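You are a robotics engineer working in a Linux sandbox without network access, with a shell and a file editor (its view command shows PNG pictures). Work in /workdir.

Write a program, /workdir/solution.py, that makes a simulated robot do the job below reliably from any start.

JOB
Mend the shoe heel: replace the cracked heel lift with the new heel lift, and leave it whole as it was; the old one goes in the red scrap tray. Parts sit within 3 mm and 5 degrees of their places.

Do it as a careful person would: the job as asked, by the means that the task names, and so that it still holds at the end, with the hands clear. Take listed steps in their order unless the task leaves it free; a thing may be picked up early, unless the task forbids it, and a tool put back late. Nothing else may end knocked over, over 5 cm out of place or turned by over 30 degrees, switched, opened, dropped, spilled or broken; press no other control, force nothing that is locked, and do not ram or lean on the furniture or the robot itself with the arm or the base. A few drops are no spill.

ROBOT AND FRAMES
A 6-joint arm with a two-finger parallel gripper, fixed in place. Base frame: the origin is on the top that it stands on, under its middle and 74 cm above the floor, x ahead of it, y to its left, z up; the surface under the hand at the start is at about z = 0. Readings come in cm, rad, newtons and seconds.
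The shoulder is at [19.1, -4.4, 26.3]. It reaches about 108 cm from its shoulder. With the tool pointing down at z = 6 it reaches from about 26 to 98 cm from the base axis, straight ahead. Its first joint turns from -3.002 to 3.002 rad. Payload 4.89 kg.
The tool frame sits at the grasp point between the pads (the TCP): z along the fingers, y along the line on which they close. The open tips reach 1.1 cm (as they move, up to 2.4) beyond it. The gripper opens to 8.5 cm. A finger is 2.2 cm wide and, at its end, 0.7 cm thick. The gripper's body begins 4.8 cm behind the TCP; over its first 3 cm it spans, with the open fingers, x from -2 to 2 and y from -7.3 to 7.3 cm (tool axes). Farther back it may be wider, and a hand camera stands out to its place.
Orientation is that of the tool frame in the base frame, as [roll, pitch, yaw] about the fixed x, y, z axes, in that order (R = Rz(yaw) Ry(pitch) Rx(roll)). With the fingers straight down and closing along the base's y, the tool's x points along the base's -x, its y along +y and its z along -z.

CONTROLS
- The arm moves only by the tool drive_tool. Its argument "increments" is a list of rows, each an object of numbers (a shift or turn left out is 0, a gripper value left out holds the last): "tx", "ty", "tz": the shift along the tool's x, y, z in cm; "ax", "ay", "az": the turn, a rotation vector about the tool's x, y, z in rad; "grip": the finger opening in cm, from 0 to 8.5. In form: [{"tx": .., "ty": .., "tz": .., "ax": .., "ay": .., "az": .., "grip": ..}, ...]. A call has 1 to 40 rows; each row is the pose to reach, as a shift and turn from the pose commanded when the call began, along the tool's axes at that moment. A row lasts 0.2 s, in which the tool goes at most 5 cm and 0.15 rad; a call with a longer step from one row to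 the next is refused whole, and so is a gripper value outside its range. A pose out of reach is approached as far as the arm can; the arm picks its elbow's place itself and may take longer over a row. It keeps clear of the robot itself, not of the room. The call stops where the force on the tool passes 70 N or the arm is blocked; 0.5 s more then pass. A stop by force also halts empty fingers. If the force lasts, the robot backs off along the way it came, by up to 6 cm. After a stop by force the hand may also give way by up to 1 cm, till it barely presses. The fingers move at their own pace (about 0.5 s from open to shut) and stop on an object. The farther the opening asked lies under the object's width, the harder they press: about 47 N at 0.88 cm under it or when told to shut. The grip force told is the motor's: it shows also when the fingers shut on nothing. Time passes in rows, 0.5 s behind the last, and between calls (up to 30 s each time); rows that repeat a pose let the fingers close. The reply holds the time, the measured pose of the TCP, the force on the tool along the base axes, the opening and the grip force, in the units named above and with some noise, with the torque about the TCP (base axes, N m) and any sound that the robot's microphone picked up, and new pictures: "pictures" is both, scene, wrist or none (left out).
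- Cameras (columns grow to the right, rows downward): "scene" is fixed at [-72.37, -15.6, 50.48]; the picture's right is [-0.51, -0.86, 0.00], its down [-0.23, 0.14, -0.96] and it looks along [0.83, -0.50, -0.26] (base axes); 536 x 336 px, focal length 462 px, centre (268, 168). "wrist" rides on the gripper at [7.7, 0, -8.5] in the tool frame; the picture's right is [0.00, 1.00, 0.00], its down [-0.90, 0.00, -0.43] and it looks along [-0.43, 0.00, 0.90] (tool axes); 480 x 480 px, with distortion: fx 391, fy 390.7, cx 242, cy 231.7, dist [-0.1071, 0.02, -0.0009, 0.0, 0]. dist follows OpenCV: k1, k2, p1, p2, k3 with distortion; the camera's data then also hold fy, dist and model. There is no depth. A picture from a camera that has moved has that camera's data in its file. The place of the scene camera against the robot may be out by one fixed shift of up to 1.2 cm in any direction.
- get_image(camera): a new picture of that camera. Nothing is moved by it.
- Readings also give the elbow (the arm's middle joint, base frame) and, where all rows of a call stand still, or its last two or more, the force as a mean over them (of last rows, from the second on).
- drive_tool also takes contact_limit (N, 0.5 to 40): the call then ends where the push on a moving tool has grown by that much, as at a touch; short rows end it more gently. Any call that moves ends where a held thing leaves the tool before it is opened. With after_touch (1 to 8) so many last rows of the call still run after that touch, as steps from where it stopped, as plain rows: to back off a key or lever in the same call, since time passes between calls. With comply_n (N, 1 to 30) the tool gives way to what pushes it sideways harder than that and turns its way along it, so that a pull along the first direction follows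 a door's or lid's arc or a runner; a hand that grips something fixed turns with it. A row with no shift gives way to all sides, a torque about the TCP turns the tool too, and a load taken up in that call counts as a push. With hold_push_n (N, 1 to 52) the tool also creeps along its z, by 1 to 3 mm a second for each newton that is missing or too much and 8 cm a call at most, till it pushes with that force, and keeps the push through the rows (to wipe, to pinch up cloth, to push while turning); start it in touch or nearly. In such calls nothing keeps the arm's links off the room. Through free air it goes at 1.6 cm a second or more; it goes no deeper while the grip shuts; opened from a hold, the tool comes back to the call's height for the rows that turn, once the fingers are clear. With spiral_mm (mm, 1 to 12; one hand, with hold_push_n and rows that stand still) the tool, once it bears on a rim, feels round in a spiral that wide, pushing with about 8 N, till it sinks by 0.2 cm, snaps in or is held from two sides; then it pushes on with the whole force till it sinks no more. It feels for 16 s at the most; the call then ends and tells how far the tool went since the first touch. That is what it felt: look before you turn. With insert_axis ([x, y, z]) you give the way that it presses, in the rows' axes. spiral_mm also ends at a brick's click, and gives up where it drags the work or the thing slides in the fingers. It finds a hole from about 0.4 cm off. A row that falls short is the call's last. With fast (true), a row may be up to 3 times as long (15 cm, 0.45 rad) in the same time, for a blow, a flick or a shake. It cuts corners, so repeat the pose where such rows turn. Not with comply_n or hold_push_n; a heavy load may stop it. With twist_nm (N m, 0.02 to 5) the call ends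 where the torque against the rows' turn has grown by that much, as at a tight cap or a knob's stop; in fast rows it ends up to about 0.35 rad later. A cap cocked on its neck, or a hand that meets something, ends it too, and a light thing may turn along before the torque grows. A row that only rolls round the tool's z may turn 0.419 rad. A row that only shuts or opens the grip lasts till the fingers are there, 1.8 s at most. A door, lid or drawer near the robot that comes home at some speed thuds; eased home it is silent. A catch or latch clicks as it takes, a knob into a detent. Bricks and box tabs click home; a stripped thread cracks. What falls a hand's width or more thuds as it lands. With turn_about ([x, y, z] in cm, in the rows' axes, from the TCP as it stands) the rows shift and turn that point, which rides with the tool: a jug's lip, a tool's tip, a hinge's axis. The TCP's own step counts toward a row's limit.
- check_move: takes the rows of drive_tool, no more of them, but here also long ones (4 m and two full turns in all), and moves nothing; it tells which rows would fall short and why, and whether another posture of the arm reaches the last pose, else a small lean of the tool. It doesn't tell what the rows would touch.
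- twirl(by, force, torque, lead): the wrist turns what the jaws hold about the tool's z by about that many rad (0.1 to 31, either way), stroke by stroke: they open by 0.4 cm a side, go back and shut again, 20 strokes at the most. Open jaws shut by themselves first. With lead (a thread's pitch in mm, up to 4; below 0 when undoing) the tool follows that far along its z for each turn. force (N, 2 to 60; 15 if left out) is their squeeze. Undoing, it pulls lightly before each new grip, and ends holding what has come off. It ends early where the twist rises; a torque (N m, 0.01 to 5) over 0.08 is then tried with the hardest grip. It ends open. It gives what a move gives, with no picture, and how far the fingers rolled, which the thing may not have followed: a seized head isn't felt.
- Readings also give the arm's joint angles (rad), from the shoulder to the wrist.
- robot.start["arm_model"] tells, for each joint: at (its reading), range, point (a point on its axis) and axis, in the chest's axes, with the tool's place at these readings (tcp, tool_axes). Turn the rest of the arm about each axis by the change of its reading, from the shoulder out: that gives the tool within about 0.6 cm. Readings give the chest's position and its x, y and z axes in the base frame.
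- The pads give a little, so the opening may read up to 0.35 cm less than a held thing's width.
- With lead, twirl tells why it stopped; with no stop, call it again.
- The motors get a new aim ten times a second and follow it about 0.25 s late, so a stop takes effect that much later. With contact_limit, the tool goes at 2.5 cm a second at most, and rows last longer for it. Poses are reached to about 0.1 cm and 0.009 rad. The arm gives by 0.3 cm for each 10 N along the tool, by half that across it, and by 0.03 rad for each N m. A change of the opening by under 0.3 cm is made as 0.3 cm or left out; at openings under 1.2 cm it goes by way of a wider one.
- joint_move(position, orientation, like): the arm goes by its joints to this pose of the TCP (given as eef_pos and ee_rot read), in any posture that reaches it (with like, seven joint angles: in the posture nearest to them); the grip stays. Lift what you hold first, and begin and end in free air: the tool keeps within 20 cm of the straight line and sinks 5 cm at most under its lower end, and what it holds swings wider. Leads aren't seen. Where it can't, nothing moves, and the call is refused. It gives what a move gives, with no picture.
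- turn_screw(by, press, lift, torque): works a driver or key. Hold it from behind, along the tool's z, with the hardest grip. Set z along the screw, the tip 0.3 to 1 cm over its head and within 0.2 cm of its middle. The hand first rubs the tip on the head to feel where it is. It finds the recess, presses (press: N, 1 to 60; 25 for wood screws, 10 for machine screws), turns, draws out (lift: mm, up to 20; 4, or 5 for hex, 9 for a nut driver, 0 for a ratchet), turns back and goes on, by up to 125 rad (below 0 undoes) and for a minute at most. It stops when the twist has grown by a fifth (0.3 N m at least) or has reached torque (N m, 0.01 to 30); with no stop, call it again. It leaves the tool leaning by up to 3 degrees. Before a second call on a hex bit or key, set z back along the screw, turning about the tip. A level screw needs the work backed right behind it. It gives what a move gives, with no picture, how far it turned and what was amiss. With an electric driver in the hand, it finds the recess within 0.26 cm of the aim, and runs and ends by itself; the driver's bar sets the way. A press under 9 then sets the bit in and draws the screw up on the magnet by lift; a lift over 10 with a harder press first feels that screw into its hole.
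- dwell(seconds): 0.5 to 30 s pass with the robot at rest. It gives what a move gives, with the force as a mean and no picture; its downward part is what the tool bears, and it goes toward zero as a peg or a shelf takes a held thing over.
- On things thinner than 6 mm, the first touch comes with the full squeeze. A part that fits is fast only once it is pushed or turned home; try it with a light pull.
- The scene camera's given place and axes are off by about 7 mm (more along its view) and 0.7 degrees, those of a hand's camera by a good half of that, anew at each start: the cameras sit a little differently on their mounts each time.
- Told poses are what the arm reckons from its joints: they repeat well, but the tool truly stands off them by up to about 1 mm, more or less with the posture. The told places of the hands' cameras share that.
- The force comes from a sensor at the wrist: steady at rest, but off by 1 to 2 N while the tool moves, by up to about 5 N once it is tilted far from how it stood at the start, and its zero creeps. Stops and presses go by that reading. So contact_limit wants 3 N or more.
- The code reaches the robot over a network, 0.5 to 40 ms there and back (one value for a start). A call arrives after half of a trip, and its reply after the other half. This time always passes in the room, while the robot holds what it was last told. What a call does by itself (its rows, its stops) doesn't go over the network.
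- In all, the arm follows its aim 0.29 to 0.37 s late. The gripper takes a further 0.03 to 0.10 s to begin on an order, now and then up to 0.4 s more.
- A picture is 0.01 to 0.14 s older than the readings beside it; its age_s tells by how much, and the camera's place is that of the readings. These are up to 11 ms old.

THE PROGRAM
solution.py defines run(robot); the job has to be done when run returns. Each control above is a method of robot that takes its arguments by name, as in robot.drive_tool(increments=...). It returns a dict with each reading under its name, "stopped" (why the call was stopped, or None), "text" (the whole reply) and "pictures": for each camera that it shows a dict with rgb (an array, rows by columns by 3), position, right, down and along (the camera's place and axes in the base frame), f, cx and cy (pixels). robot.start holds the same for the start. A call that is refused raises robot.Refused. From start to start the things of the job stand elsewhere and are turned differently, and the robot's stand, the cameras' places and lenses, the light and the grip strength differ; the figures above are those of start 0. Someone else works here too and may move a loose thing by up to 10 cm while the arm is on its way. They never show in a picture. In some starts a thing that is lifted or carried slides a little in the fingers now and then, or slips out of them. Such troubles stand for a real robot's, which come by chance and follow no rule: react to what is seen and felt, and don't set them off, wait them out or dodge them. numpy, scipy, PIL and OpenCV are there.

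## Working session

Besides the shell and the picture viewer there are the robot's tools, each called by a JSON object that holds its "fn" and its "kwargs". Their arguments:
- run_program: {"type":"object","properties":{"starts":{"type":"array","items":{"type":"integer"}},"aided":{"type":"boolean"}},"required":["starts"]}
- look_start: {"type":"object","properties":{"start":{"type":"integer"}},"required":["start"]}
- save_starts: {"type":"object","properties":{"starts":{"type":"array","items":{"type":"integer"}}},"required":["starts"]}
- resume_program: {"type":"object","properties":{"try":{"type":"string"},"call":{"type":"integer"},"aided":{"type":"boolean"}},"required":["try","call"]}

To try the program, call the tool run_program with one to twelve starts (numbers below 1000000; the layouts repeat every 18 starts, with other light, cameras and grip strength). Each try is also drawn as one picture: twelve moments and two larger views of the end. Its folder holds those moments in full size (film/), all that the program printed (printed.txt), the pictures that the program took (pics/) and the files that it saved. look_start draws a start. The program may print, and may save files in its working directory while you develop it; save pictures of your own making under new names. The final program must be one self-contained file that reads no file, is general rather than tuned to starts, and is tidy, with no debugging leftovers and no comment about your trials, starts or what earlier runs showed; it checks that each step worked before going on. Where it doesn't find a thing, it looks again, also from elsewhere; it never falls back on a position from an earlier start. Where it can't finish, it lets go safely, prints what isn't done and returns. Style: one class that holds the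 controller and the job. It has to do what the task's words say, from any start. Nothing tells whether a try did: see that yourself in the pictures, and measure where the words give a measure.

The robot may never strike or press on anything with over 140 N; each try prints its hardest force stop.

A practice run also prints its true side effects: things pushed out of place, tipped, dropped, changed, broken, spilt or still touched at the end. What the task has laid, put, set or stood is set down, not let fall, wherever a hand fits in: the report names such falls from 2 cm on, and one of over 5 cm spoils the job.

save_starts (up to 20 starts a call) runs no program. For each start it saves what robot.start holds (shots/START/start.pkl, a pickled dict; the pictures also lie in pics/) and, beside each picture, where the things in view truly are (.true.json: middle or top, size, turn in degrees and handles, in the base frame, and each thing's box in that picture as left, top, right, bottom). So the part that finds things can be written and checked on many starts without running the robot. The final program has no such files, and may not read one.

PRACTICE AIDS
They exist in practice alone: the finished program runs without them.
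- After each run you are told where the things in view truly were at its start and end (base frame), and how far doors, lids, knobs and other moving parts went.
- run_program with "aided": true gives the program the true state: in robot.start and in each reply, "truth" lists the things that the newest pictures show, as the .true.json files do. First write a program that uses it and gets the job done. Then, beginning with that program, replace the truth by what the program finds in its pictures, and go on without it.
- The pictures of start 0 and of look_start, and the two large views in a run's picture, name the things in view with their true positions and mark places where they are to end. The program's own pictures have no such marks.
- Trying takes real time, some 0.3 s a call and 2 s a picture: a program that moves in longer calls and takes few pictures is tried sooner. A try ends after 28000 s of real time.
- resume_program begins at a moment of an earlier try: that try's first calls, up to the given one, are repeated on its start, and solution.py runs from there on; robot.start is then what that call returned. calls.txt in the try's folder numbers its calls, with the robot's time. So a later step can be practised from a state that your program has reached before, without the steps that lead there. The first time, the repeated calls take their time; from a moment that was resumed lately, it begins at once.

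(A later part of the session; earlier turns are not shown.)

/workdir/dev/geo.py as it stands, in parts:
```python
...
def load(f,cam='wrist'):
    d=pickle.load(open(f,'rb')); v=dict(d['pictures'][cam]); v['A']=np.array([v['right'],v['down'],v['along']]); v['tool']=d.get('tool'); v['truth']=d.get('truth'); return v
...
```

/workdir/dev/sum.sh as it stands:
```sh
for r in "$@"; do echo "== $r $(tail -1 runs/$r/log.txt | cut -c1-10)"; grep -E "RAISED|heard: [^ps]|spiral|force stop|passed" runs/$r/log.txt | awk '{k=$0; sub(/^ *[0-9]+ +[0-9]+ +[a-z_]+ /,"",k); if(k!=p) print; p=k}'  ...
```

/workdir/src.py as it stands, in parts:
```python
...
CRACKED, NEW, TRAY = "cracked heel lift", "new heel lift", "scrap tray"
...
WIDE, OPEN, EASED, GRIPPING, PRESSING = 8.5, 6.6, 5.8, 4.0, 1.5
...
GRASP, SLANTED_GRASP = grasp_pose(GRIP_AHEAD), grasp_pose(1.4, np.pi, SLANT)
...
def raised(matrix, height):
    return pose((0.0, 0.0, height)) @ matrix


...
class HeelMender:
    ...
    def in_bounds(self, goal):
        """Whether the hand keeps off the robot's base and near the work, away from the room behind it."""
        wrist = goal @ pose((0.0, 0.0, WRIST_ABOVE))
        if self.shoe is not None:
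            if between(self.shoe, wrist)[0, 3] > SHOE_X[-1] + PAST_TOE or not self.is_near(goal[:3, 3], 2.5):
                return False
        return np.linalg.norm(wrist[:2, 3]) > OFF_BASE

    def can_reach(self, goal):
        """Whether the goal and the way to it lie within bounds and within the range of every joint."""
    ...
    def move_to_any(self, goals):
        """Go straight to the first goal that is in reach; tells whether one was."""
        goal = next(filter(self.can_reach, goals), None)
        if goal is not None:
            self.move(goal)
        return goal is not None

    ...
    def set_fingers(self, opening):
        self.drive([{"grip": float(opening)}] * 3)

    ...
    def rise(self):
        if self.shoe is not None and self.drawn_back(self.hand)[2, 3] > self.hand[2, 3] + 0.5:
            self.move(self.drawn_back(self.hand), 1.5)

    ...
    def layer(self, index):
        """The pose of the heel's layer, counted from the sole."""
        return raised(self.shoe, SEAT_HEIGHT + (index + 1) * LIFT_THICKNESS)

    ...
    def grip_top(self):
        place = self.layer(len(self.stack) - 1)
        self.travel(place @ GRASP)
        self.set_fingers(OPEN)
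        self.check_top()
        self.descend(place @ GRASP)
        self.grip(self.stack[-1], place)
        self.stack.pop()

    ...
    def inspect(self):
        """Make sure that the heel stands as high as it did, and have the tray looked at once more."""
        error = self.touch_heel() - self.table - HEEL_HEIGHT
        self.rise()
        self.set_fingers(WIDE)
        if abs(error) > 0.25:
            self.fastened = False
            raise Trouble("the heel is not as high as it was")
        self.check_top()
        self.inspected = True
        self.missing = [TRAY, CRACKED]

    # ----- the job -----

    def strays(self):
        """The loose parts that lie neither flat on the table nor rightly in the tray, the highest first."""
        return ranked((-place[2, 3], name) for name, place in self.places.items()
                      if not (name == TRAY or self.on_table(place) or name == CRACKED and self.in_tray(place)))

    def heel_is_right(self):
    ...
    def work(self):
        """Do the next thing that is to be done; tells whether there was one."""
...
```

View /workdir/runs/041_start1084/film.png

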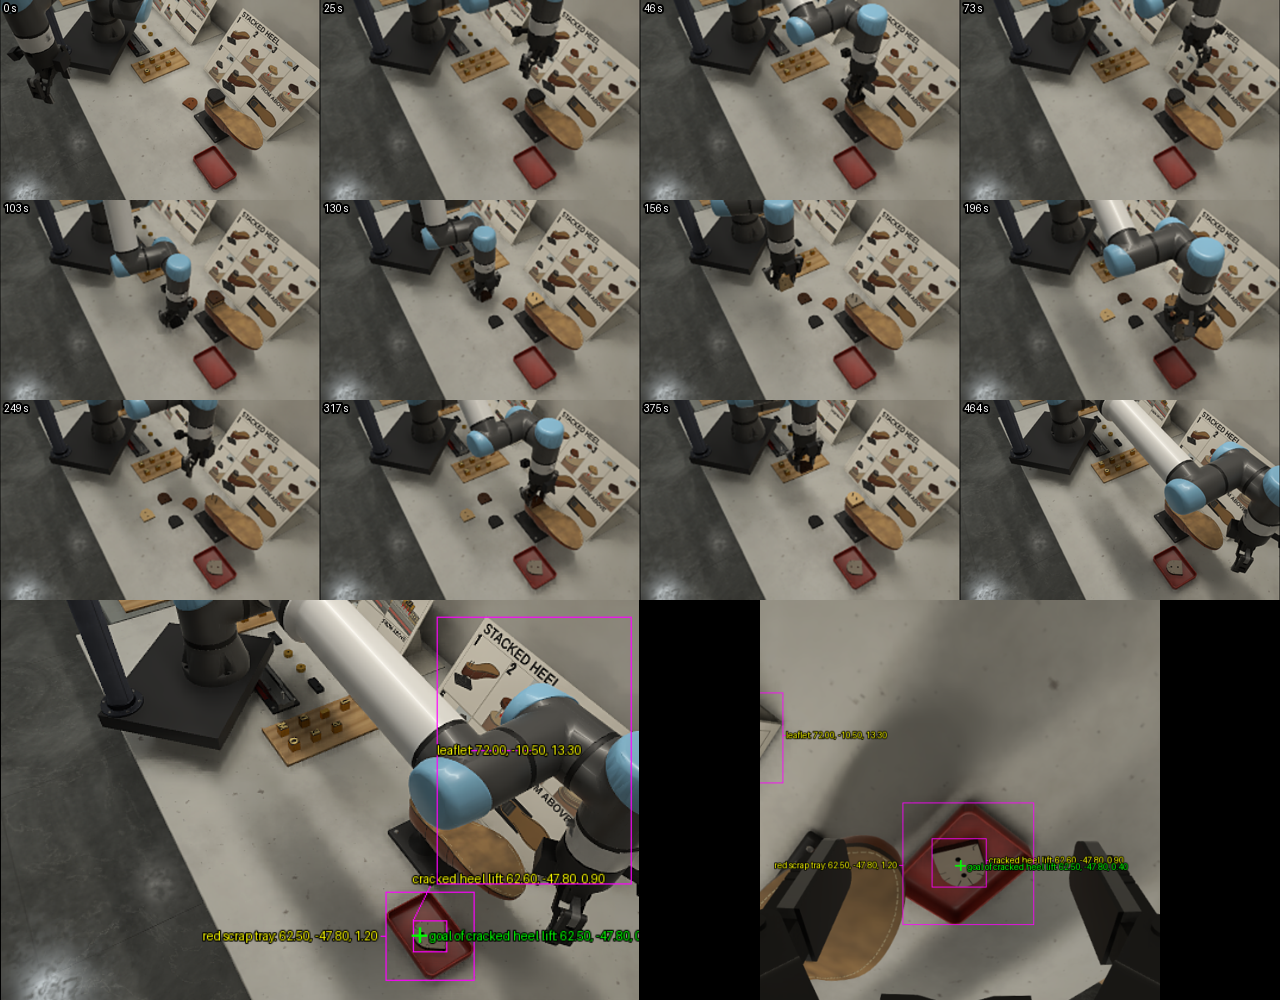

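```bash
cd /workdir && sh dev/sum.sh $(ls runs | grep '^041') ; tail -14 runs/041_start1084/log.txt | cut -c1-220
```

```text
== 041_start1002 252   478 
 54    87     * drive_tool S[0.72 -7.06 20.07|-0.2 -0.0 0.3] F [1.3, 0.2, 0.1] w 4.03 0.1 ['heard: thud', 'stopped in row 5: the held thing left the tool; the commanded p
 54    87 take_off RAISED Trouble('the rubber heel tip left the fingers')
162   305   take RAISED Trouble('the pale heel lift is not where it was')
== 041_start1008 246   486 
175   360       * drive_tool S[2.81 -13.92 17.64|0.3 -0.0 0.1] F [-0.2, -0.5, -0.3] w 4.03 0.1 ['heard: thud', 'stopped in row 12: the held thing left the tool; the comma
175   360   take RAISED Trouble('the dark heel lift left the fingers')
== 041_start1014 242   457 
123   232   take RAISED Trouble('the new heel lift is not where it was')
== 041_start1015 232   443 
144   281   take RAISED Trouble('the pale heel lift is not where it was')
== 041_start1021 212   402 
== 041_start1029 215   410 
== 041_start1031 215   416 
== 041_start1041 229   444 
== 041_start1055 254   446 
179   322   take RAISED Trouble('the dark heel lift left the fingers')
== 041_start1073 236   436 
== 041_start1084 230   464 
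== 041_start1096 221   412 
220   449  look_at([ 62.4  -47.76   0.96]) -> (view220) 
220   449  spot(scrap tray, view220) -> (0.81, S[16.94 -10.49 2.40|179.9 -0.0 -0.0]) 
220   449 place S[16.94 -10.49 2.40|179.9 -0.0 -0.0] ['new heel lift', 'pale heel lift', 'dark heel lift', 'rubber heel tip']
220   449 locate(cracked heel lift)
221   450  sight(cracked heel lift)
224   452   look_at([ 62.6  -47.71   0.96]) -> (view224) 
224   452   spot(cracked heel lift, view224) -> (0.86, S[17.22 -10.54 1.00|54.9 0.0 0.0]) 
227   456   look_at([ 62.61 -47.87   0.96], (view224)) -> (view227) 
230   464   look_at([ 62.61 -47.87   0.96], (view224, view227)) -> (view230) 
230   464   examine(cracked heel lift, (view224, view227, view230), [ 62.61 -47.87   0.96])
230   464    rest (view224, view227, view230) -> (0.93, S[17.15 -10.48 1.42|56.8 0.0 -0.0])
230   464   examine -> (0.93, S[17.15 -10.48 1.42|56.8 0.0 -0.0]) (1.3s)
230   464  sight -> (0.93, S[17.15 -10.48 1.42|56.8 0.0 -0.0]) (1.7s)
230   464 place S[17.15 -10.48 1.42|56.8 0.0 -0.0] ['new heel lift', 'pale heel lift', 'dark heel lift', 'rubber heel tip']
```

```bash
cd /workdir && cp src.py dev/src_v8.py && python3 - <<'EOF'
s=open('src.py').read()
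old='''        self.inspected = True
        self.missing = [TRAY, CRACKED]

'''
new='''        self.inspected = True
        self.missing = [TRAY, CRACKED]

    def withdraw(self):
        """Take the hand up, well clear of the work."""
        self.rise()
        if self.surveyed:
            self.move_to_any(raised(self.layer(3) @ GRASP, height) for height in (16.0, 10.0))

'''
assert s.count(old)==1; s=s.replace(old,new)
old='''        else:
            return False
        return True
'''
new='''        else:
            self.withdraw()
            return False
        return True
'''
assert s.count(old)==1; s=s.replace(old,new)
old='''                self.set_fingers(OPEN)
            self.rise()
        except self.troubles'''
new='''                self.set_fingers(OPEN)
            self.withdraw()
        except self.troubles'''
assert s.count(old)==1; s=s.replace(old,new)
open('src.py','w').write(s)
EOF
awk 'length>120' src.py; python3 -m py_compile src.py && cp src.py solution.py && grep -nE "open\(|pickle|truth|import " solution.py
```

```text
11:from collections import Counter
12:from functools import cache
13:from itertools import combinations, cycle, islice, product
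14:from operator import itemgetter
15:from types import SimpleNamespace
17:import cv2
18:import numpy as np
19:from scipy.optimize import least_squares
20:from scipy.spatial import cKDTree
21:from scipy.spatial.transform import Rotation
```

{"fn": "run_program", "kwargs": {"starts": [100,101,102,103,104,105,106,107,108,109,110,111], "aided": false}}

```text
start 100: the program ran to its end; ended at 403 s after 215 calls; force stops 0; side effects: none; picture: runs/042_start100/film.png
truly, at the start (base frame, cm): new heel lift middle [69.6, 29.2, 14.5], turned -30.0 degrees; pale heel lift middle [75.9, 14.1, 27.3], turned -90.0 degrees; dark heel lift middle [75.9, 14.1, 28.3], turned -90.0 degrees; black rubber heel tip middle [75.9, 14.1, 29.3], turned -90.0 degrees; cracked heel lift middle [75.9, 14.1, 26.3], turned -90.0 degrees; heel scrap top [65.4, -3.0, 14.4], turned -90.0 degrees
truly, at the end (base frame, cm): new heel lift middle [75.9, 14.1, 26.3], turned -90.0 degrees; pale heel lift middle [76.0, 14.1, 27.3], turned -90.0 degrees; dark heel lift middle [75.9, 14.1, 28.3], turned -90.0 degrees; black rubber heel tip middle [75.9, 14.1, 29.3], turned -90.0 degrees; cracked heel lift middle [65.5, -3.2, 14.9], turned -30.0 degrees; heel scrap top [65.4, -3.0, 14.4], turned -90.0 degrees; leaflet middle [93.6, 4.2, 27.3], turned -97.0 degrees; red scrap tray middle [65.4, -3.0, 15.2], turned -90.0 degrees
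The heel is mended and the cracked lift lies in the scrap tray.

start 101: the program ran to its end; ended at 11036 s after 10367 calls; force stops 0; side effects: heel tip on the floor; picture: runs/042_start101/film.png
truly, at the start (base frame, cm): new heel lift middle [22.8, -54.2, 0.5], turned 164.0 degrees; pale heel lift middle [25.9, -65.9, 13.3], turned -90.0 degrees; dark heel lift middle [25.9, -65.9, 14.3], turned -90.0 degrees; black rubber heel tip middle [25.9, -65.9, 15.3], turned -90.0 degrees; cracked heel lift middle [25.9, -65.9, 12.3], turned -90.0 degrees; heel scrap top [15.4, -83.0, 0.4], turned -90.0 degrees; letter e type middle [21.7, -32.7, 2.0], turned -90.0 degrees; letter s type middle [27.1, -32.7, 2.0], turned -90.0 degrees; letter o type middle [16.3, -32.7, 2.0], turned -90.0 degrees; letter d type middle [21.7, -27.3, 2.0], turned -90.0 degrees; blank type space middle [27.1, -27.3, 1.8], turned -90.0 degrees; type board middle [24.4, -30.0, 0.6], turned -90.0 degrees; letter m type middle [16.3, -27.3, 2.0], turned -90.0 degrees; letter l type middle [32.5, -27.3, 2.0], turned -90.0 degrees
truly, at the end (base frame, cm): new heel lift middle [25.9, -65.9, 12.3], turned -90.0 degrees; pale heel lift middle [25.9, -65.9, 13.3], turned -90.0 degrees; dark heel lift middle [25.9, -65.9, 14.3], turned -90.0 degrees; cracked heel lift middle [15.4, -83.1, 0.9], turned 30.0 degrees; heel scrap top [15.4, -83.0, 0.4], turned -90.0 degrees; leaflet middle [49.8, -73.3, 13.3], turned -84.0 degrees; red scrap tray middle [15.4, -83.0, 1.2], turned -90.0 degrees
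Setback: the rubber heel tip left the fingers.
Setback: the rubber heel tip left the fingers.
Setback: the dark heel lift left the fingers.
Setback: the pale heel lift left the fingers.
Setback: the cracked heel lift left the fingers.
Setback: the rubber heel tip left the fingers.
Setback: the rubber heel tip could not be gripped where it lay.
Setback: the rubber heel tip is not where it was.
Setback: the rubber heel tip could not be gripped where it lay.
Setback: the rubber heel tip could not be gripped where it lay.
Setback: the fingers have no room to shift a loose part.
Setback: the rubber heel tip could not be gripped where it lay.
Setback: the rubber heel tip could not be gripped where it lay.
Setback: the rubber heel tip could not be gripped where it lay.
Setback: the rubber heel tip could not be gripped where it lay.
Setback: the hand did not get where it should.
Setback: the rubber heel tip could not be gripped where it lay.
Setback: the rubber heel tip could not be gripped where it lay.
Setback: the rubber heel tip could not be gripped where it lay.
Setback: the rubber heel tip could not be gripped where it lay.
Setback: the rubber heel tip could not be gripped where it lay.
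Setback: the rubber heel tip could not be gripped where it lay.
Setback: the rubber heel tip could not be gripped where it lay.
Setback: the rubber heel tip could not be gripped where it lay.
Setback: the fingers have no room to shift a loose part.
Setback: the rubber heel tip could not be gripped where it lay.
Setback: the rubber heel tip could not be gripped where it lay.
Setback: the rubber heel tip could not be gripped where it lay.
Setback: the rubber heel tip could not be gripped where it lay.
Setback: the hand did not get where it should.
Setback: the rubber heel tip could not be gripped where it lay.
Not done: building the heel on the new heel lift.
Not done: pressing the rubber heel tip home and checking the heel.

start 102: the program ran to its end; ended at 418 s after 217 calls; force stops 0; side effects: none; picture: runs/042_start102/film.png
truly, at the start (base frame, cm): new heel lift middle [71.7, -27.0, 14.5], turned -114.0 degrees; pale heel lift middle [70.7, -43.7, 27.3], turned -135.0 degrees; dark heel lift middle [70.7, -43.7, 28.3], turned -135.0 degrees; black rubber heel tip middle [70.7, -43.7, 29.3], turned -135.0 degrees; cracked heel lift middle [70.7, -43.7, 26.3], turned -135.0 degrees; heel scrap top [51.2, -48.4, 14.4], turned -135.0 degrees
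truly, at the end (base frame, cm): new heel lift middle [70.7, -43.7, 26.3], turned -135.0 degrees; pale heel lift middle [70.7, -43.7, 27.3], turned -135.0 degrees; dark heel lift middle [70.6, -43.7, 28.3], turned -135.0 degrees; black rubber heel tip middle [70.7, -43.7, 29.3], turned -135.0 degrees; cracked heel lift middle [51.1, -48.4, 14.9], turned -15.0 degrees; heel scrap top [51.2, -48.4, 14.4], turned -135.0 degrees; leaflet middle [81.6, -62.7, 27.3], turned -138.0 degrees; red scrap tray middle [51.2, -48.4, 15.2], turned -135.0 degrees
The heel is mended and the cracked lift lies in the scrap tray.

start 103: the program ran to its end; ended at 408 s after 214 calls; force stops 0; side effects: none; picture: runs/042_start103/film.png
truly, at the start (base frame, cm): new heel lift middle [55.6, 12.5, 0.5], turned -121.0 degrees; pale heel lift middle [75.9, 25.9, 13.3], turned 0.0 degrees; dark heel lift middle [75.9, 25.9, 14.3], turned 0.0 degrees; black rubber heel tip middle [75.9, 25.9, 15.3], turned 0.0 degrees; cracked heel lift middle [75.9, 25.9, 12.3], turned 0.0 degrees; heel scrap top [75.2, 14.1, 0.4], turned -17.0 degrees; letter e type middle [42.7, 21.7, 2.0], turned 0.0 degrees; letter s type middle [42.7, 27.1, 2.0], turned 0.0 degrees; letter o type middle [42.7, 16.3, 2.0], turned 0.0 degrees; letter d type middle [37.3, 21.7, 2.0], turned 0.0 degrees; blank type space middle [37.3, 27.1, 1.8], turned 0.0 degrees; letter m type middle [37.3, 16.3, 2.0], turned 0.0 degrees; type board middle [40.0, 24.4, 0.6], turned 0.0 degrees; letter l type middle [37.3, 32.5, 2.0], turned 0.0 degrees; black end stop middle [26.2, 30.9, 0.6], turned 0.0 degrees; leaflet middle [71.7, 47.5, 13.3], turned 14.0 degrees
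truly, at the end (base frame, cm): new heel lift middle [75.9, 25.9, 12.3], turned 0.0 degrees; pale heel lift middle [75.9, 25.9, 13.3], turned 0.0 degrees; dark heel lift middle [75.9, 25.9, 14.3], turned 0.0 degrees; black rubber heel tip middle [75.9, 25.9, 15.3], turned 0.0 degrees; cracked heel lift middle [75.2, 14.1, 0.9], turned 76.0 degrees; heel scrap top [75.2, 14.1, 0.4], turned -17.0 degrees; leaflet middle [71.7, 47.5, 13.3], turned 14.0 degrees; red scrap tray middle [75.2, 14.1, 1.2], turned -17.0 degrees
The heel is mended and the cracked lift lies in the scrap tray.

start 104: the program ran to its end; ended at 476 s after 244 calls; force stops 0; side effects: none; picture: runs/042_start104/film.png
truly, at the start (base frame, cm): new heel lift middle [46.8, 23.9, 0.5], turned -11.0 degrees; pale heel lift middle [65.9, 25.9, 13.3], turned 0.0 degrees; dark heel lift middle [65.9, 25.9, 14.3], turned 0.0 degrees; black rubber heel tip middle [65.9, 25.9, 15.3], turned 0.0 degrees; cracked heel lift middle [65.9, 25.9, 12.3], turned 0.0 degrees; heel scrap top [83.0, 15.4, 0.4], turned 0.0 degrees
truly, at the end (base frame, cm): new heel lift middle [65.9, 25.9, 12.3], turned 0.0 degrees; pale heel lift middle [65.9, 25.9, 13.3], turned 0.0 degrees; dark heel lift middle [65.9, 25.9, 14.3], turned 0.0 degrees; black rubber heel tip middle [65.9, 25.9, 15.3], turned 0.0 degrees; cracked heel lift middle [83.2, 15.5, 0.9], turned 90.0 degrees; heel scrap top [83.0, 15.4, 0.4], turned 0.0 degrees; leaflet middle [66.1, 44.4, 13.3], turned 5.0 degrees; red scrap tray middle [83.0, 15.4, 1.2], turned 0.0 degrees
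Setback: something was in the hand's way.
The heel is mended and the cracked lift lies in the scrap tray.

start 105: the program ran to its end; ended at 450 s after 230 calls; force stops 0; side effects: none; picture: runs/042_start105/film.png
truly, at the start (base frame, cm): new heel lift middle [78.1, -35.5, 14.5], turned -139.0 degrees; pale heel lift middle [67.2, -33.1, 27.3], turned -135.0 degrees; dark heel lift middle [67.2, -33.1, 28.3], turned -135.0 degrees; black rubber heel tip middle [67.2, -33.1, 29.3], turned -135.0 degrees; cracked heel lift middle [67.2, -33.1, 26.3], turned -135.0 degrees; heel scrap top [47.7, -37.8, 14.4], turned -135.0 degrees
truly, at the end (base frame, cm): new heel lift middle [67.2, -33.1, 26.3], turned -135.0 degrees; pale heel lift middle [67.2, -33.1, 27.3], turned -135.0 degrees; dark heel lift middle [67.2, -33.1, 28.3], turned -135.0 degrees; black rubber heel tip middle [67.2, -33.1, 29.3], turned -135.0 degrees; cracked heel lift middle [47.5, -37.8, 14.9], turned -75.0 degrees; heel scrap top [47.7, -37.8, 14.4], turned -135.0 degrees; leaflet middle [88.2, -47.3, 27.3], turned -132.0 degrees; red scrap tray middle [47.7, -37.8, 15.2], turned -135.0 degrees
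The heel is mended and the cracked lift lies in the scrap tray.

start 106: the program ran to its end; ended at 463 s after 240 calls; force stops 0; side effects: none; picture: runs/042_start106/film.png
truly, at the start (base frame, cm): new heel lift middle [63.8, -27.1, 14.5], turned 35.0 degrees; pale heel lift middle [70.7, -50.8, 27.3], turned -135.0 degrees; dark heel lift middle [70.7, -50.8, 28.3], turned -135.0 degrees; black rubber heel tip middle [70.7, -50.8, 29.3], turned -135.0 degrees; cracked heel lift middle [70.7, -50.8, 26.3], turned -135.0 degrees; heel scrap top [64.6, -42.4, 14.4], turned 33.0 degrees
truly, at the end (base frame, cm): new heel lift middle [70.7, -50.8, 26.3], turned -135.0 degrees; pale heel lift middle [70.7, -50.7, 27.3], turned -135.0 degrees; dark heel lift middle [70.7, -50.8, 28.3], turned -135.0 degrees; black rubber heel tip middle [70.7, -50.8, 29.3], turned -135.0 degrees; cracked heel lift middle [64.5, -42.3, 14.9], turned -57.0 degrees; heel scrap top [64.6, -42.4, 14.4], turned 33.0 degrees; red scrap tray middle [64.6, -42.4, 15.2], turned 33.0 degrees; leaflet middle [84.6, -68.6, 27.3], turned -147.0 degrees; letter s type middle [95.0, -28.1, 16.0], turned -135.0 degrees; letter e type middle [91.2, -24.3, 16.0], turned -135.0 degrees; letter o type middle [87.4, -20.5, 16.0], turned -135.0 degrees
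Setback: the pale heel lift was not gripped.
The heel is mended and the cracked lift lies in the scrap tray.

start 107: the program ran to its end; ended at 420 s after 215 calls; force stops 0; side effects: none; picture: runs/042_start107/film.png
truly, at the start (base frame, cm): new heel lift middle [77.3, -25.2, 14.5], turned 101.0 degrees; pale heel lift middle [63.6, -43.7, 27.3], turned -135.0 degrees; dark heel lift middle [63.6, -43.7, 28.3], turned -135.0 degrees; black rubber heel tip middle [63.6, -43.7, 29.3], turned -135.0 degrees; cracked heel lift middle [63.6, -43.7, 26.3], turned -135.0 degrees; heel scrap top [44.1, -48.4, 14.4], turned -135.0 degrees
truly, at the end (base frame, cm): new heel lift middle [63.7, -43.7, 26.3], turned -135.0 degrees; pale heel lift middle [63.7, -43.7, 27.3], turned -134.0 degrees; dark heel lift middle [63.6, -43.7, 28.3], turned -135.0 degrees; black rubber heel tip middle [63.6, -43.7, 29.3], turned -135.0 degrees; cracked heel lift middle [44.1, -48.2, 14.9], turned -45.0 degrees; heel scrap top [44.1, -48.4, 14.4], turned -135.0 degrees; leaflet middle [80.9, -55.6, 27.3], turned -117.0 degrees; red scrap tray middle [44.1, -48.4, 15.2], turned -135.0 degrees
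The heel is mended and the cracked lift lies in the scrap tray.

start 108: the program ran to its end; ended at 490 s after 254 calls; force stops 0; side effects: none; picture: runs/042_start108/film.png
truly, at the start (base frame, cm): new heel lift middle [23.6, -54.1, 0.5], turned 148.0 degrees; pale heel lift middle [30.9, -60.9, 13.3], turned -90.0 degrees; dark heel lift middle [30.9, -60.9, 14.3], turned -90.0 degrees; black rubber heel tip middle [30.9, -60.9, 15.3], turned -90.0 degrees; cracked heel lift middle [30.9, -60.9, 12.3], turned -90.0 degrees; heel scrap top [20.4, -78.0, 0.4], turned -90.0 degrees; letter l type middle [37.5, -22.3, 2.0], turned -90.0 degrees; letter s type middle [32.1, -27.7, 2.0], turned -90.0 degrees; blank type space middle [32.1, -22.3, 1.8], turned -90.0 degrees; letter e type middle [26.7, -27.7, 2.0], turned -90.0 degrees; type board middle [29.4, -25.0, 0.6], turned -90.0 degrees; letter d type middle [26.7, -22.3, 2.0], turned -90.0 degrees; leaflet middle [51.5, -60.3, 13.3], turned -74.0 degrees; black end stop middle [35.9, -11.2, 0.6], turned -90.0 degrees
truly, at the end (base frame, cm): new heel lift middle [30.9, -60.9, 12.3], turned -90.0 degrees; pale heel lift middle [30.9, -60.9, 13.3], turned -90.0 degrees; dark heel lift middle [30.9, -60.9, 14.3], turned -90.0 degrees; black rubber heel tip middle [30.9, -60.9, 15.3], turned -90.0 degrees; cracked heel lift middle [20.3, -78.0, 0.9], turned 0.0 degrees; heel scrap top [20.4, -78.0, 0.4], turned -90.0 degrees; leaflet middle [51.5, -60.3, 13.3], turned -74.0 degrees; red scrap tray middle [20.4, -78.0, 1.2], turned -90.0 degrees
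Setback: the new heel lift is not where it was.
The heel is mended and the cracked lift lies in the scrap tray.

start 109: the program ran to its end; ended at 1385 s after 678 calls; force stops 0; side effects: none; picture: runs/042_start109/film.png
truly, at the start (base frame, cm): new heel lift middle [80.1, -30.2, 14.5], turned -119.0 degrees; pale heel lift middle [70.7, -43.7, 27.3], turned -135.0 degrees; dark heel lift middle [70.7, -43.7, 28.3], turned -135.0 degrees; black rubber heel tip middle [70.7, -43.7, 29.3], turned -135.0 degrees; cracked heel lift middle [70.7, -43.7, 26.3], turned -135.0 degrees; heel scrap top [51.2, -48.4, 14.4], turned -135.0 degrees
truly, at the end (base frame, cm): new heel lift middle [80.1, -30.2, 14.5], turned -119.0 degrees; pale heel lift middle [53.8, -29.7, 14.5], turned -134.0 degrees; dark heel lift middle [66.4, -28.2, 14.5], turned -134.0 degrees; black rubber heel tip middle [60.8, -36.7, 14.5], turned -135.0 degrees; cracked heel lift middle [65.2, -38.4, 15.0], turned -138.0 degrees; heel scrap top [51.2, -48.4, 14.4], turned -135.0 degrees; red scrap tray middle [51.2, -48.4, 15.2], turned -135.0 degrees; leaflet middle [77.7, -63.4, 27.3], turned -133.0 degrees; letter o type middle [87.4, -13.4, 16.0], turned -135.0 degrees; letter e type middle [91.2, -17.2, 16.0], turned -135.0 degrees; letter s type middle [95.0, -21.1, 16.0], turned -135.0 degrees; type board middle [95.0, -17.2, 14.6], turned -135.0 degrees; letter m type middle [91.2, -9.6, 16.0], turned -135.0 degrees; letter d type middle [95.0, -13.4, 16.0], turned -135.0 degrees; blank type space middle [98.9, -17.2, 15.8], turned -135.0 degrees
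Setback: the hand has no room at the tray.
Setback: the hand has no room at the tray.
Setback: the cracked heel lift is not where it was.
Setback: the hand has no room at the tray.
Setback: the hand has no room at the tray.
Setback: the cracked heel lift left the fingers.
Setback: the hand has no room at the tray.
Setback: the hand has no room at the tray.
Setback: the hand has no room at the tray.
Setback: the cracked heel lift left the fingers.
Setback: the hand has no room at the tray.
Setback: the hand has no room at the tray.
Setback: the hand has no room at the tray.
Setback: the hand has no room at the tray.
Setback: the hand has no room at the tray.
Setback: the hand has no room at the tray.
Setback: the hand has no room at the tray.
Setback: the hand has no room at the tray.
Setback: the cracked heel lift left the fingers.
Setback: the hand has no room at the tray.
Setback: the hand has no room at the tray.
Setback: the hand has no room at the tray.
Setback: the hand has no room at the tray.
Setback: the hand has no room at the tray.
Not done: putting the cracked heel lift in the scrap tray.
Not done: building the heel on the new heel lift.
Not done: pressing the rubber heel tip home and checking the heel.

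start 110: the program ran to its end; ended at 462 s after 236 calls; force stops 0; side effects: none; picture: runs/042_start110/film.png
truly, at the start (base frame, cm): new heel lift middle [46.1, -35.2, 0.5], turned 81.0 degrees; pale heel lift middle [64.9, -28.3, 13.3], turned -45.0 degrees; dark heel lift middle [64.9, -28.3, 14.3], turned -45.0 degrees; black rubber heel tip middle [64.9, -28.3, 15.3], turned -45.0 degrees; cracked heel lift middle [64.9, -28.3, 12.3], turned -45.0 degrees; heel scrap top [69.6, -47.8, 0.4], turned -45.0 degrees
truly, at the end (base frame, cm): new heel lift middle [64.9, -28.3, 12.3], turned -45.0 degrees; pale heel lift middle [64.9, -28.3, 13.3], turned -45.0 degrees; dark heel lift middle [64.9, -28.3, 14.3], turned -45.0 degrees; black rubber heel tip middle [64.9, -28.3, 15.3], turned -45.0 degrees; cracked heel lift middle [69.6, -48.0, 0.9], turned 45.0 degrees; heel scrap top [69.6, -47.8, 0.4], turned -45.0 degrees; leaflet middle [78.1, -8.6, 13.3], turned -40.0 degrees; red scrap tray middle [69.6, -47.8, 1.2], turned -45.0 degrees
Setback: the rubber heel tip is not where it was.
The heel is mended and the cracked lift lies in the scrap tray.

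start 111: the program ran to its end; ended at 413 s after 218 calls; force stops 0; side effects: none; picture: runs/042_start111/film.png
truly, at the start (base frame, cm): new heel lift middle [19.9, -46.0, 0.5], turned -168.0 degrees; pale heel lift middle [30.9, -60.9, 13.3], turned -90.0 degrees; dark heel lift middle [30.9, -60.9, 14.3], turned -90.0 degrees; black rubber heel tip middle [30.9, -60.9, 15.3], turned -90.0 degrees; cracked heel lift middle [30.9, -60.9, 12.3], turned -90.0 degrees; heel scrap top [20.4, -78.0, 0.4], turned -90.0 degrees; letter s type middle [32.1, -27.7, 2.0], turned -90.0 degrees; letter e type middle [26.7, -27.7, 2.0], turned -90.0 degrees; letter o type middle [21.3, -27.7, 2.0], turned -90.0 degrees; blank type space middle [32.1, -22.3, 1.8], turned -90.0 degrees; letter d type middle [26.7, -22.3, 2.0], turned -90.0 degrees; letter l type middle [37.5, -22.3, 2.0], turned -90.0 degrees; type board middle [29.4, -25.0, 0.6], turned -90.0 degrees
truly, at the end (base frame, cm): new heel lift middle [30.9, -60.9, 12.3], turned -90.0 degrees; pale heel lift middle [30.9, -60.9, 13.3], turned -90.0 degrees; dark heel lift middle [30.9, -60.9, 14.3], turned -90.0 degrees; black rubber heel tip middle [30.9, -60.9, 15.3], turned -90.0 degrees; cracked heel lift middle [19.7, -77.9, 0.9], turned -30.0 degrees; heel scrap top [20.4, -78.0, 0.4], turned -90.0 degrees; leaflet middle [54.0, -64.8, 13.3], turned -89.0 degrees; red scrap tray middle [20.4, -78.0, 1.2], turned -90.0 degrees
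The heel is mended and the cracked lift lies in the scrap tray.
```

View /workdir/runs/042_start101/film.png

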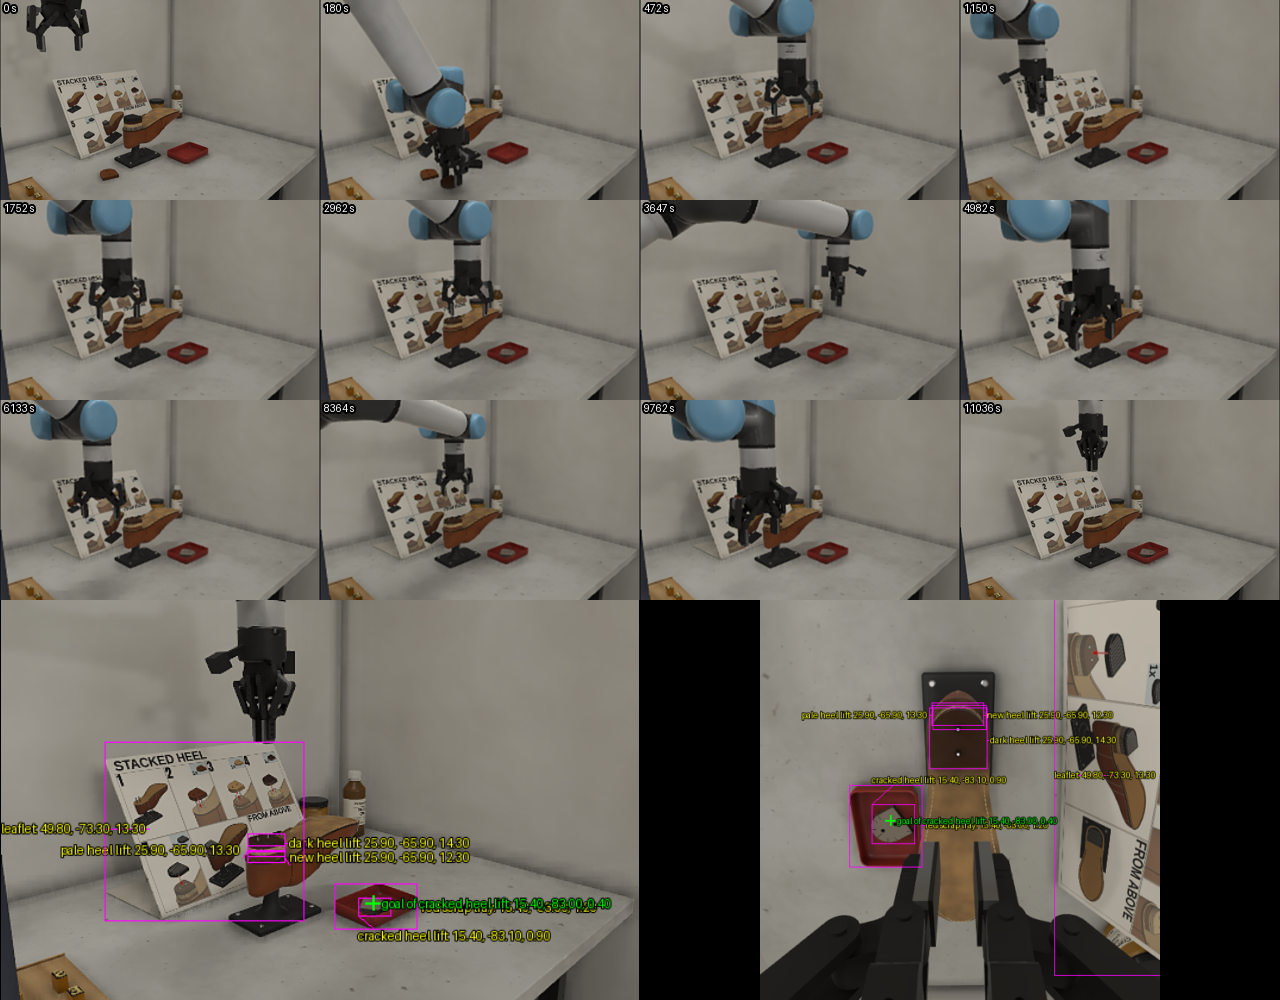

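View /workdir/runs/042_start109/film.png

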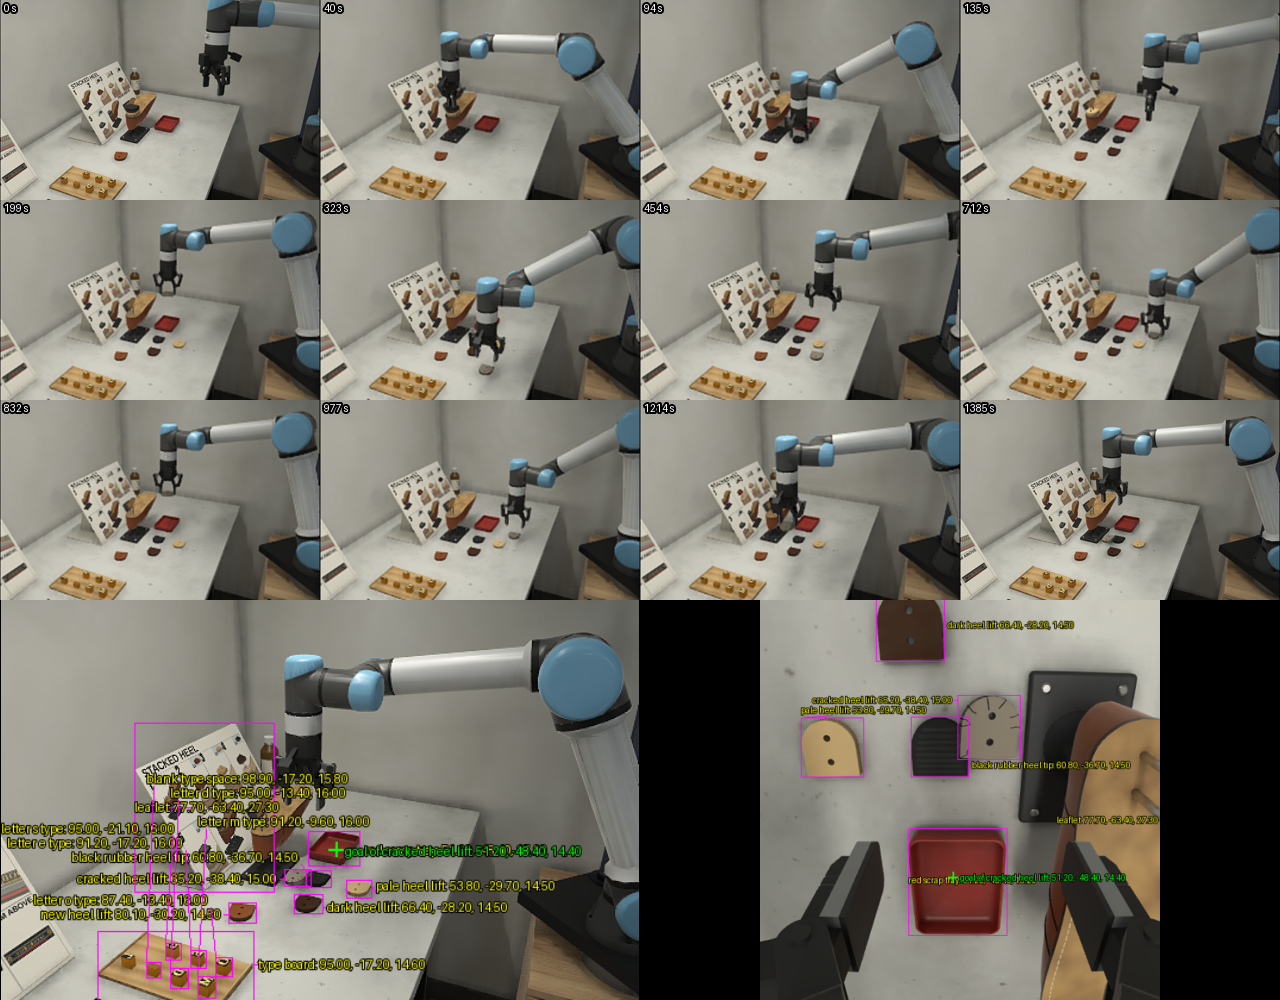

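```bash
cd /workdir; ls runs/042_start101 runs/042_start101/pics | head -30; ls runs/042_start101/pics | wc -l; sed -n 1,12p runs/042_start101/calls.txt | cut -c1-250; cat dev/spy.py
```

```text
runs/042_start101:
calls.txt
film
film.png
pics
printed.txt
solution.py

runs/042_start101/pics:
000_scene.json
000_scene.png
000_wrist.json
000_wrist.png
004_wrist.json
004_wrist.png
008_wrist.json
008_wrist.png
012_wrist.json
012_wrist.png
015_wrist.json
015_wrist.png
019_wrist.json
019_wrist.png
023_wrist.json
023_wrist.png
026_wrist.json
026_wrist.png
030_wrist.json
030_wrist.png
041_wrist.json
3448
1 1.3 s drive_tool
2 1.3 s check_move
3 4.8 s drive_tool
4 4.8 s get_image
5 5.3 s check_move
6 8.0 s drive_tool
7 8.0 s get_image
8 8.8 s check_move
9 12.3 s drive_tool
10 12.3 s get_image
11 12.4 s check_move
12 17.2 s drive_tool


# ---------------- development wrapper ----------------
import warnings; warnings.filterwarnings('ignore', 'Gimbal')
import pickle as _pk, time as _time, traceback as _tb
_log = open('log.txt', 'w')
_DROP = DROPRATE
_rng = np.random.default_rng()
_RESUME = 'RESUMEFROM'.split()
_S = SimpleNamespace(n=0, t=0.0, depth=0, truth={}, job=None)
def _fmt(x):
    if isinstance(x, np.ndarray) and x.shape == (4, 4):
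        j = _S.job
        if j is not None and j.shoe is not None and np.linalg.norm(x[:3, 3]) > 15:
            x = between(j.shoe, x); tag = 'S'
        else: tag = 'B'
        return tag + '[%.2f %.2f %.2f|%.1f %.1f %.1f]' % (*x[:3, 3], *np.degrees(angles(x)))
    if isinstance(x, np.ndarray): return str(x.round(2)) if x.size < 7 else 'arr%s' % (x.shape,)
    if isinstance(x, (float, np.floating)): return '%.2f' % x
    if isinstance(x, SimpleNamespace): return 'view%s' % getattr(x, 'n', '')
    if isinstance(x, (list, tuple)): return '(' + ', '.join(_fmt(y) for y in x[:8]) + ')'
    if callable(x): return x.__name__
    return str(x)
def _say(*a):
    _log.write('%3d %5.0f ' % (_S.n, _S.t) + ' ' * _S.depth + ' '.join(a) + '\n'); _log.flush()
class _Spy:
    def __init__(s, r):
        s.r = r; s.start = r.start; s.Refused = r.Refused
        _pk.dump(dict(r.start), open('start.pkl', 'wb'))
    def __getattr__(s, name):
        f = getattr(s.r, name)
        def g(**k):
            j = _S.job
            if _DROP > 0 and name == 'drive_tool' and j.held and 'hold_push_n' not in k:
                rows = k['increments']
                length = np.linalg.norm([rows[-1].get(a, 0) for a in ('tx', 'ty', 'tz')])
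                lateral = np.hypot(rows[-1].get('tx', 0), rows[-1].get('ty', 0)) > 3
                near = np.linalg.norm(between(j.shoe, j.hand)[:2, 3]) < 9
                if length > 1.5 and j.hand[2, 3] > j.table + 8 and _rng.random() < _DROP * (1.0 if lateral and near else 0.25):
                    i = _rng.integers(len(rows) - 2)
                    f(increments=rows[:i] + [dict(r, grip=5.7) for r in rows[i:i + 2]]); f(increments=[{'grip': 5.7}] * 3)
                    k = dict(increments=[{'grip': 4.0}] * 2); _S.n += 2
                    _say('INJECTED DROP', j.held, _fmt(j.hand), 'row', str(i), 'of', str(len(rows)))
            out = f(**k); _S.n += 1; _S.t = out.get('time_s', _S.t)
            for t in out.get('truth') or []:
                if 'centre' in t and ('heel lift' in t['name'] or 'tip' in t['name'] or 'tray' in t['name']):
                    v = (t['centre'], t['yaw'], t.get('tilt'))
                    if name == 'get_image' and _S.job.held and _S.job.held in t['name']:
                        _say('   TRUE IN HAND', _fmt(between(_S.job.hand, pose(np.add(t['centre'], (0, 0, 0.5)), np.radians(t['yaw'])))), 'tilt', str(t.get('tilt')))
                    elif name == 'get_image' and _S.truth.get(t['name']) != v:
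                        _S.truth[t['name']] = v
                        _say('   TRUTH', t['name'], _fmt(pose(np.add(t['centre'], (0, 0, t['size'][2] / 2)), np.radians(t['yaw']))), 'tilt', str(v[2]))
            if name == 'get_image':
                j = _S.job
                _pk.dump(dict(pictures=out['pictures'], truth=out.get('truth'), tool={a: b for a, b in j.state.items() if a != 'pictures'},
                              job={a: getattr(j, a) for a in ('mount', 'shoe', 'held', 'in_hand', 'places', 'stack', 'scenery')}), open('v%03d.pkl' % _S.n, 'wb'))
            elif name == 'check_move':
                if 'fall short' in out['text']: _say('check', out['text'].replace('\n', ' ')[17:90])
            else:
                extra = [x[:70] for x in out['text'].split('\n') if x.startswith(('heard', 'stopped', 'out of'))]
                if extra or abs(np.array(out['wrist_force'])).max() > 6:
                    _say('   *', name, _fmt(pose(out['eef_pos'], *out['ee_rot'][::-1]) @ HAND_TO_TOOL), 'F', str(out['wrist_force']), 'w', str(out['gripper_width']), str(out['grasp_force']), str(extra))
            return out
        return g
def _wrap(f, name, method):
    def g(*a, **k):
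        shown = a[1:] if method else a
        head = name + _fmt(shown if name != 'examine' else shown[:3])
        if name in _OPEN: _say(head); _S.depth += 1
        t = _time.process_time()
        try: out = f(*a, **k)
        except Exception as e:
            if name in _OPEN: _S.depth -= 1
            _say(name, 'RAISED', repr(e)); raise
        if name in _OPEN: _S.depth -= 1
        if name == 'spot' and a[2].n < 34: return out
        if name == 'look': out.n = _S.n; return out
        dt = _time.process_time() - t
        if name not in _OPEN or out is not None: _say(name if name in _OPEN else head, '->', _fmt(out), '(%.1fs)' % dt if dt > 1 else '')
        if name == 'survey': _say('mount', _fmt(a[0].mount), 'scenery', str(len(a[0].scenery)))
        if name in ('grip', 'measure_hold'): _say('in_hand', _fmt(a[0].in_hand), 'hand', _fmt(a[0].hand))
        if name == 'locate': _say('place', _fmt(a[0].places.get(a[1])), str(a[0].stack))
        if name in ('find_shoe', 'measure_heel', 'survey'): _say('shoe', str(a[0].shoe[:3, 3].round(2)), '%.1f' % np.degrees(angles(a[0].shoe)[0]))
        return out
    return g
_QUIET = {'move_to_any', 'heel_is_right', 'is_scrapped', 'is_near', 'in_bounds', 'over_pins', 'way_out', 'strays', 'robot_side', 'seek_on_shoe', 'seek_on_table', 'look_round', 'leave_on_heel', 'find_part', 'find_tray', 'row_to', 'hand', 'table', 'last_joint_at', 'rows_to', 'can_reach', 'drive', 'move', 'set_fingers', 'rise', 'travel', 'station', 'shoe_hints', 'clearance', 'obstacles', 'feel', 'run', 'layer', 'is_bare', 'search_points', 'levels', 'room_for', 'heard', 'drawn_back', 'descend', 'fixtures', 'lose', 'release', 'in_tray', 'below', 'parking_spots', 'work', 'holds_well', 'map_scenery', 'advance', 'on_table', 'beside_heel', 'is_settled', 'match_levels',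 'grip_top', 'check_top'}
_LEAF = {'look', 'match_shoe', 'look_from_above', 'calibrate', 'touch_heel', 'look_at', 'spot', 'choose_grasp', 'grip', 'measure_hold'}
_OPEN = set()
for _n, _f in list(vars(HeelMender).items()):
    if _n.startswith('_') or _n in _QUIET: continue
    if _n not in _LEAF: _OPEN.add(_n)
    if isinstance(_f, staticmethod): setattr(HeelMender, _n, staticmethod(_wrap(_f.__func__, _n, False)))
    elif callable(_f): setattr(HeelMender, _n, _wrap(_f, _n, True))
_fit = fit_lift
def fit_lift(views, guess, *a, **k):
    out = _fit(views, guess, *a, **k)
    if len(views) == 1: _say('fit', _fmt(views), _fmt(guess), '->', _fmt(out))
    return out
_hush = False
_fr = fit_resting
def fit_resting(views, *a):
    global _hush
    _hush = True; out = _fr(views, *a); _hush = False; _say('rest', _fmt(views), '->', _fmt(out)); return out
_cn = colour_name
def colour_name(view, place):
    out = _cn(view, place)
    if _hush: return out
    px = project(view, apply(place, lift_face(-0.5))); c = sample(view.colour, px)[sample(view.clear, px) > 0.99]
    _say('colour', _fmt(np.median(c, axis=0)) if len(c) else '', str(out)); return out
def run(robot):
    _S.job = j = HeelMender(_Spy(robot)) if not _RESUME else _resumed(robot)
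    _S.job.run()
_travel = HeelMender.travel
def travel(self, goal):
    if len(self.scenery):
        a, b = self.drawn_back(self.hand), self.drawn_back(goal)
        turn = angles(b) - angles(a); turn[0] = self.last_joint_at(goal)[1]
        c = min(clearance(pose(a[:3, 3] + k * (b - a)[:3, 3], *(angles(a) + k * turn)), WIDE, self.scenery) for k in np.linspace(0, 1, 15))
        if c < 4: _say('PATH CLEARANCE %.1f' % c, _fmt(a), _fmt(b))
    _travel(self, goal)
HeelMender.travel = travel
_st = shows_tread
def shows_tread(view, place):
    global _DROP
    out = _st(view, place); _say('tread', str(out))
    return out and _DROP != -1
_to = HeelMender.turn_over
def turn_over(self):
    global _DROP
    _to(self); _DROP = 0 if _DROP == -1 else _DROP
HeelMender.turn_over = turn_over

def _resumed(robot):
    import glob
    HeelMender.shoe_hints = lambda s: []
    j = _S.job = HeelMender(_Spy(robot)); folder = '/workdir/runs/' + _RESUME[0]
    d = _pk.load(open(folder + '/v%03d.pkl' % int(_RESUME[1]), 'rb')); vars(j).update(d['job'])
    for f in sorted(glob.glob(folder + '/v*.pkl')):
        e = _pk.load(open(f, 'rb'))
        if len(e['job']['scenery']): break
        v = make_view(e['pictures']['wrist']); v.camera = v.told @ j.mount; v.clear[262:, :] *= abs(np.arange(480) - 240) < 105; v.n = 0
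        j.survey_views.append(v)
    if len(j.scenery) < 950: j.scenery = np.vstack([j.scenery, *sloping_wall(j.scenery, j.table)])
    j.surveyed = True; j.missing = [globals()[n] for n in _RESUME[2:]]
    return j
_move = HeelMender.move
_tumbled = set()
def move(self, goal, *a, **k):
    if _DROP <= -2 and self.held and self.held not in _tumbled and np.allclose(goal, self.beside_heel()) and np.linalg.norm(between(self.shoe, self.hand)[:2, 3]) < 2:
        _tumbled.add(self.held)
        ang = _rng.uniform(-np.pi, 0) if _DROP == -2 else _rng.uniform(0.5, 2.6)
        off = self.shoe[:3, :3] @ (_rng.uniform(0.5, 4) * np.array([np.cos(ang) * 0.6, np.sin(ang), 0]) + (0, 0, _rng.uniform(0, 1.5)))
        _move(self, pose(off) @ self.hand)
        _say('INJECTED DROP', self.held, _fmt(self.hand))
        self.robot.drive_tool(increments=[{'grip': 5.8}] * 4); self.set_fingers(4.0)
    _move(self, goal, *a, **k)
HeelMender.move = move
```

```bash
cd /workdir && cat runs/042_start109/pics/004_wrist.json | head -c 900; echo; ls runs/042_start109/pics | grep png | head -16 | tr '\n' ' '; echo; sed -n 1,48p runs/042_start109/calls.txt | awk '{printf "%s:%s(%s) ", $1,$4,$2}'; echo; ls runs/042_start109/film
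```

```text
000_scene.png 000_wrist.png 005_wrist.png 008_wrist.png 012_wrist.png 015_wrist.png 019_wrist.png 022_wrist.png 026_wrist.png 029_wrist.png 040_wrist.png 045_wrist.png 048_wrist.png 052_wrist.png 056_wrist.png 066_wrist.png 
1:drive_tool(1.3) 2:check_move(1.4) 3:drive_tool(5.9) 4:get_image(5.9) 5:check_move(6.4) 6:drive_tool(7.9) 7:get_image(7.9) 8:check_move(8.8) 9:drive_tool(11.5) 10:get_image(11.5) 11:check_move(11.6) 12:drive_tool(16.4) 13:get_image(16.5) 14:check_move(16.5) 15:drive_tool(19.6) 16:get_image(19.6) 17:check_move(19.6) 18:drive_tool(22.7) 19:get_image(22.7) 20:check_move(22.8) 21:drive_tool(25.9) 22:get_image(25.9) 23:check_move(25.9) 24:drive_tool(29.0) 25:get_image(29.0) 26:drive_tool(33.9) 27:drive_tool(35.8) 28:drive_tool(40.2) 29:drive_tool(41.7) 30:drive_tool(43.6) 31:check_move(45.1) 32:drive_tool(47.8) 33:get_image(47.8) 34:drive_tool(49.3) 35:check_move(50.2) 36:drive_tool(53.9) 37:get_image(53.9) 38:check_move(54.1) 39:drive_tool(58.2) 40:get_image(58.2) 41:check_move(58.3) 42:drive_tool(61.8) 43:get_image(61.8) 44:drive_tool(69.1) 45:drive_tool(70.6) 46:get_image(70.6) 47:drive_tool(73.1) 48:drive_tool(74.6) 
00_0s.png
01_40s.png
02_94s.png
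03_135s.png
04_199s.png
05_323s.png
06_454s.png
07_712s.png
08_832s.png
09_977s.png
10_1214s.png
11_1385s.pngcat: runs/042_start109/pics/004_wrist.json: No such file or directory
```

```bash
cd /workdir && cat runs/042_start109/pics/005_wrist.json | tr -d ' \n' | head -c 900; echo; python3 - <<'EOF'
import pickle
st=pickle.load(open('/workdir/shots/1000/start.pkl','rb'))
print({k:(v if k!='rgb' else v.shape) for k,v in st['pictures']['wrist'].items()})
EOF
```

```text
{"position":[52.15,-37.88,64.31],"right":[0.5855,0.8107,0.003],"down":[0.731,-0.5294,0.4306],"along":[0.3507,-0.25,-0.9025],"f":391.0,"cx":242.0,"cy":231.7,"fy":390.7,"dist":[-0.1071,0.02,-0.0009,0.0,0],"model":"radial","age_s":0.043}
{'position': array([42.05, 15.41, 59.34]), 'right': array([-1.e-03,  1.e+00, -2.e-04]), 'down': array([9.033e-01, 9.000e-04, 4.291e-01]), 'along': array([ 4.291e-01,  2.000e-04, -9.033e-01]), 'f': 391.0, 'cx': 242.0, 'cy': 231.7, 'fy': 390.7, 'dist': array([-0.1071,  0.02  , -0.0009,  0.    ,  0.    ]), 'model': 'radial', 'age_s': 0.089, 'rgb': (480, 480, 3)}
```

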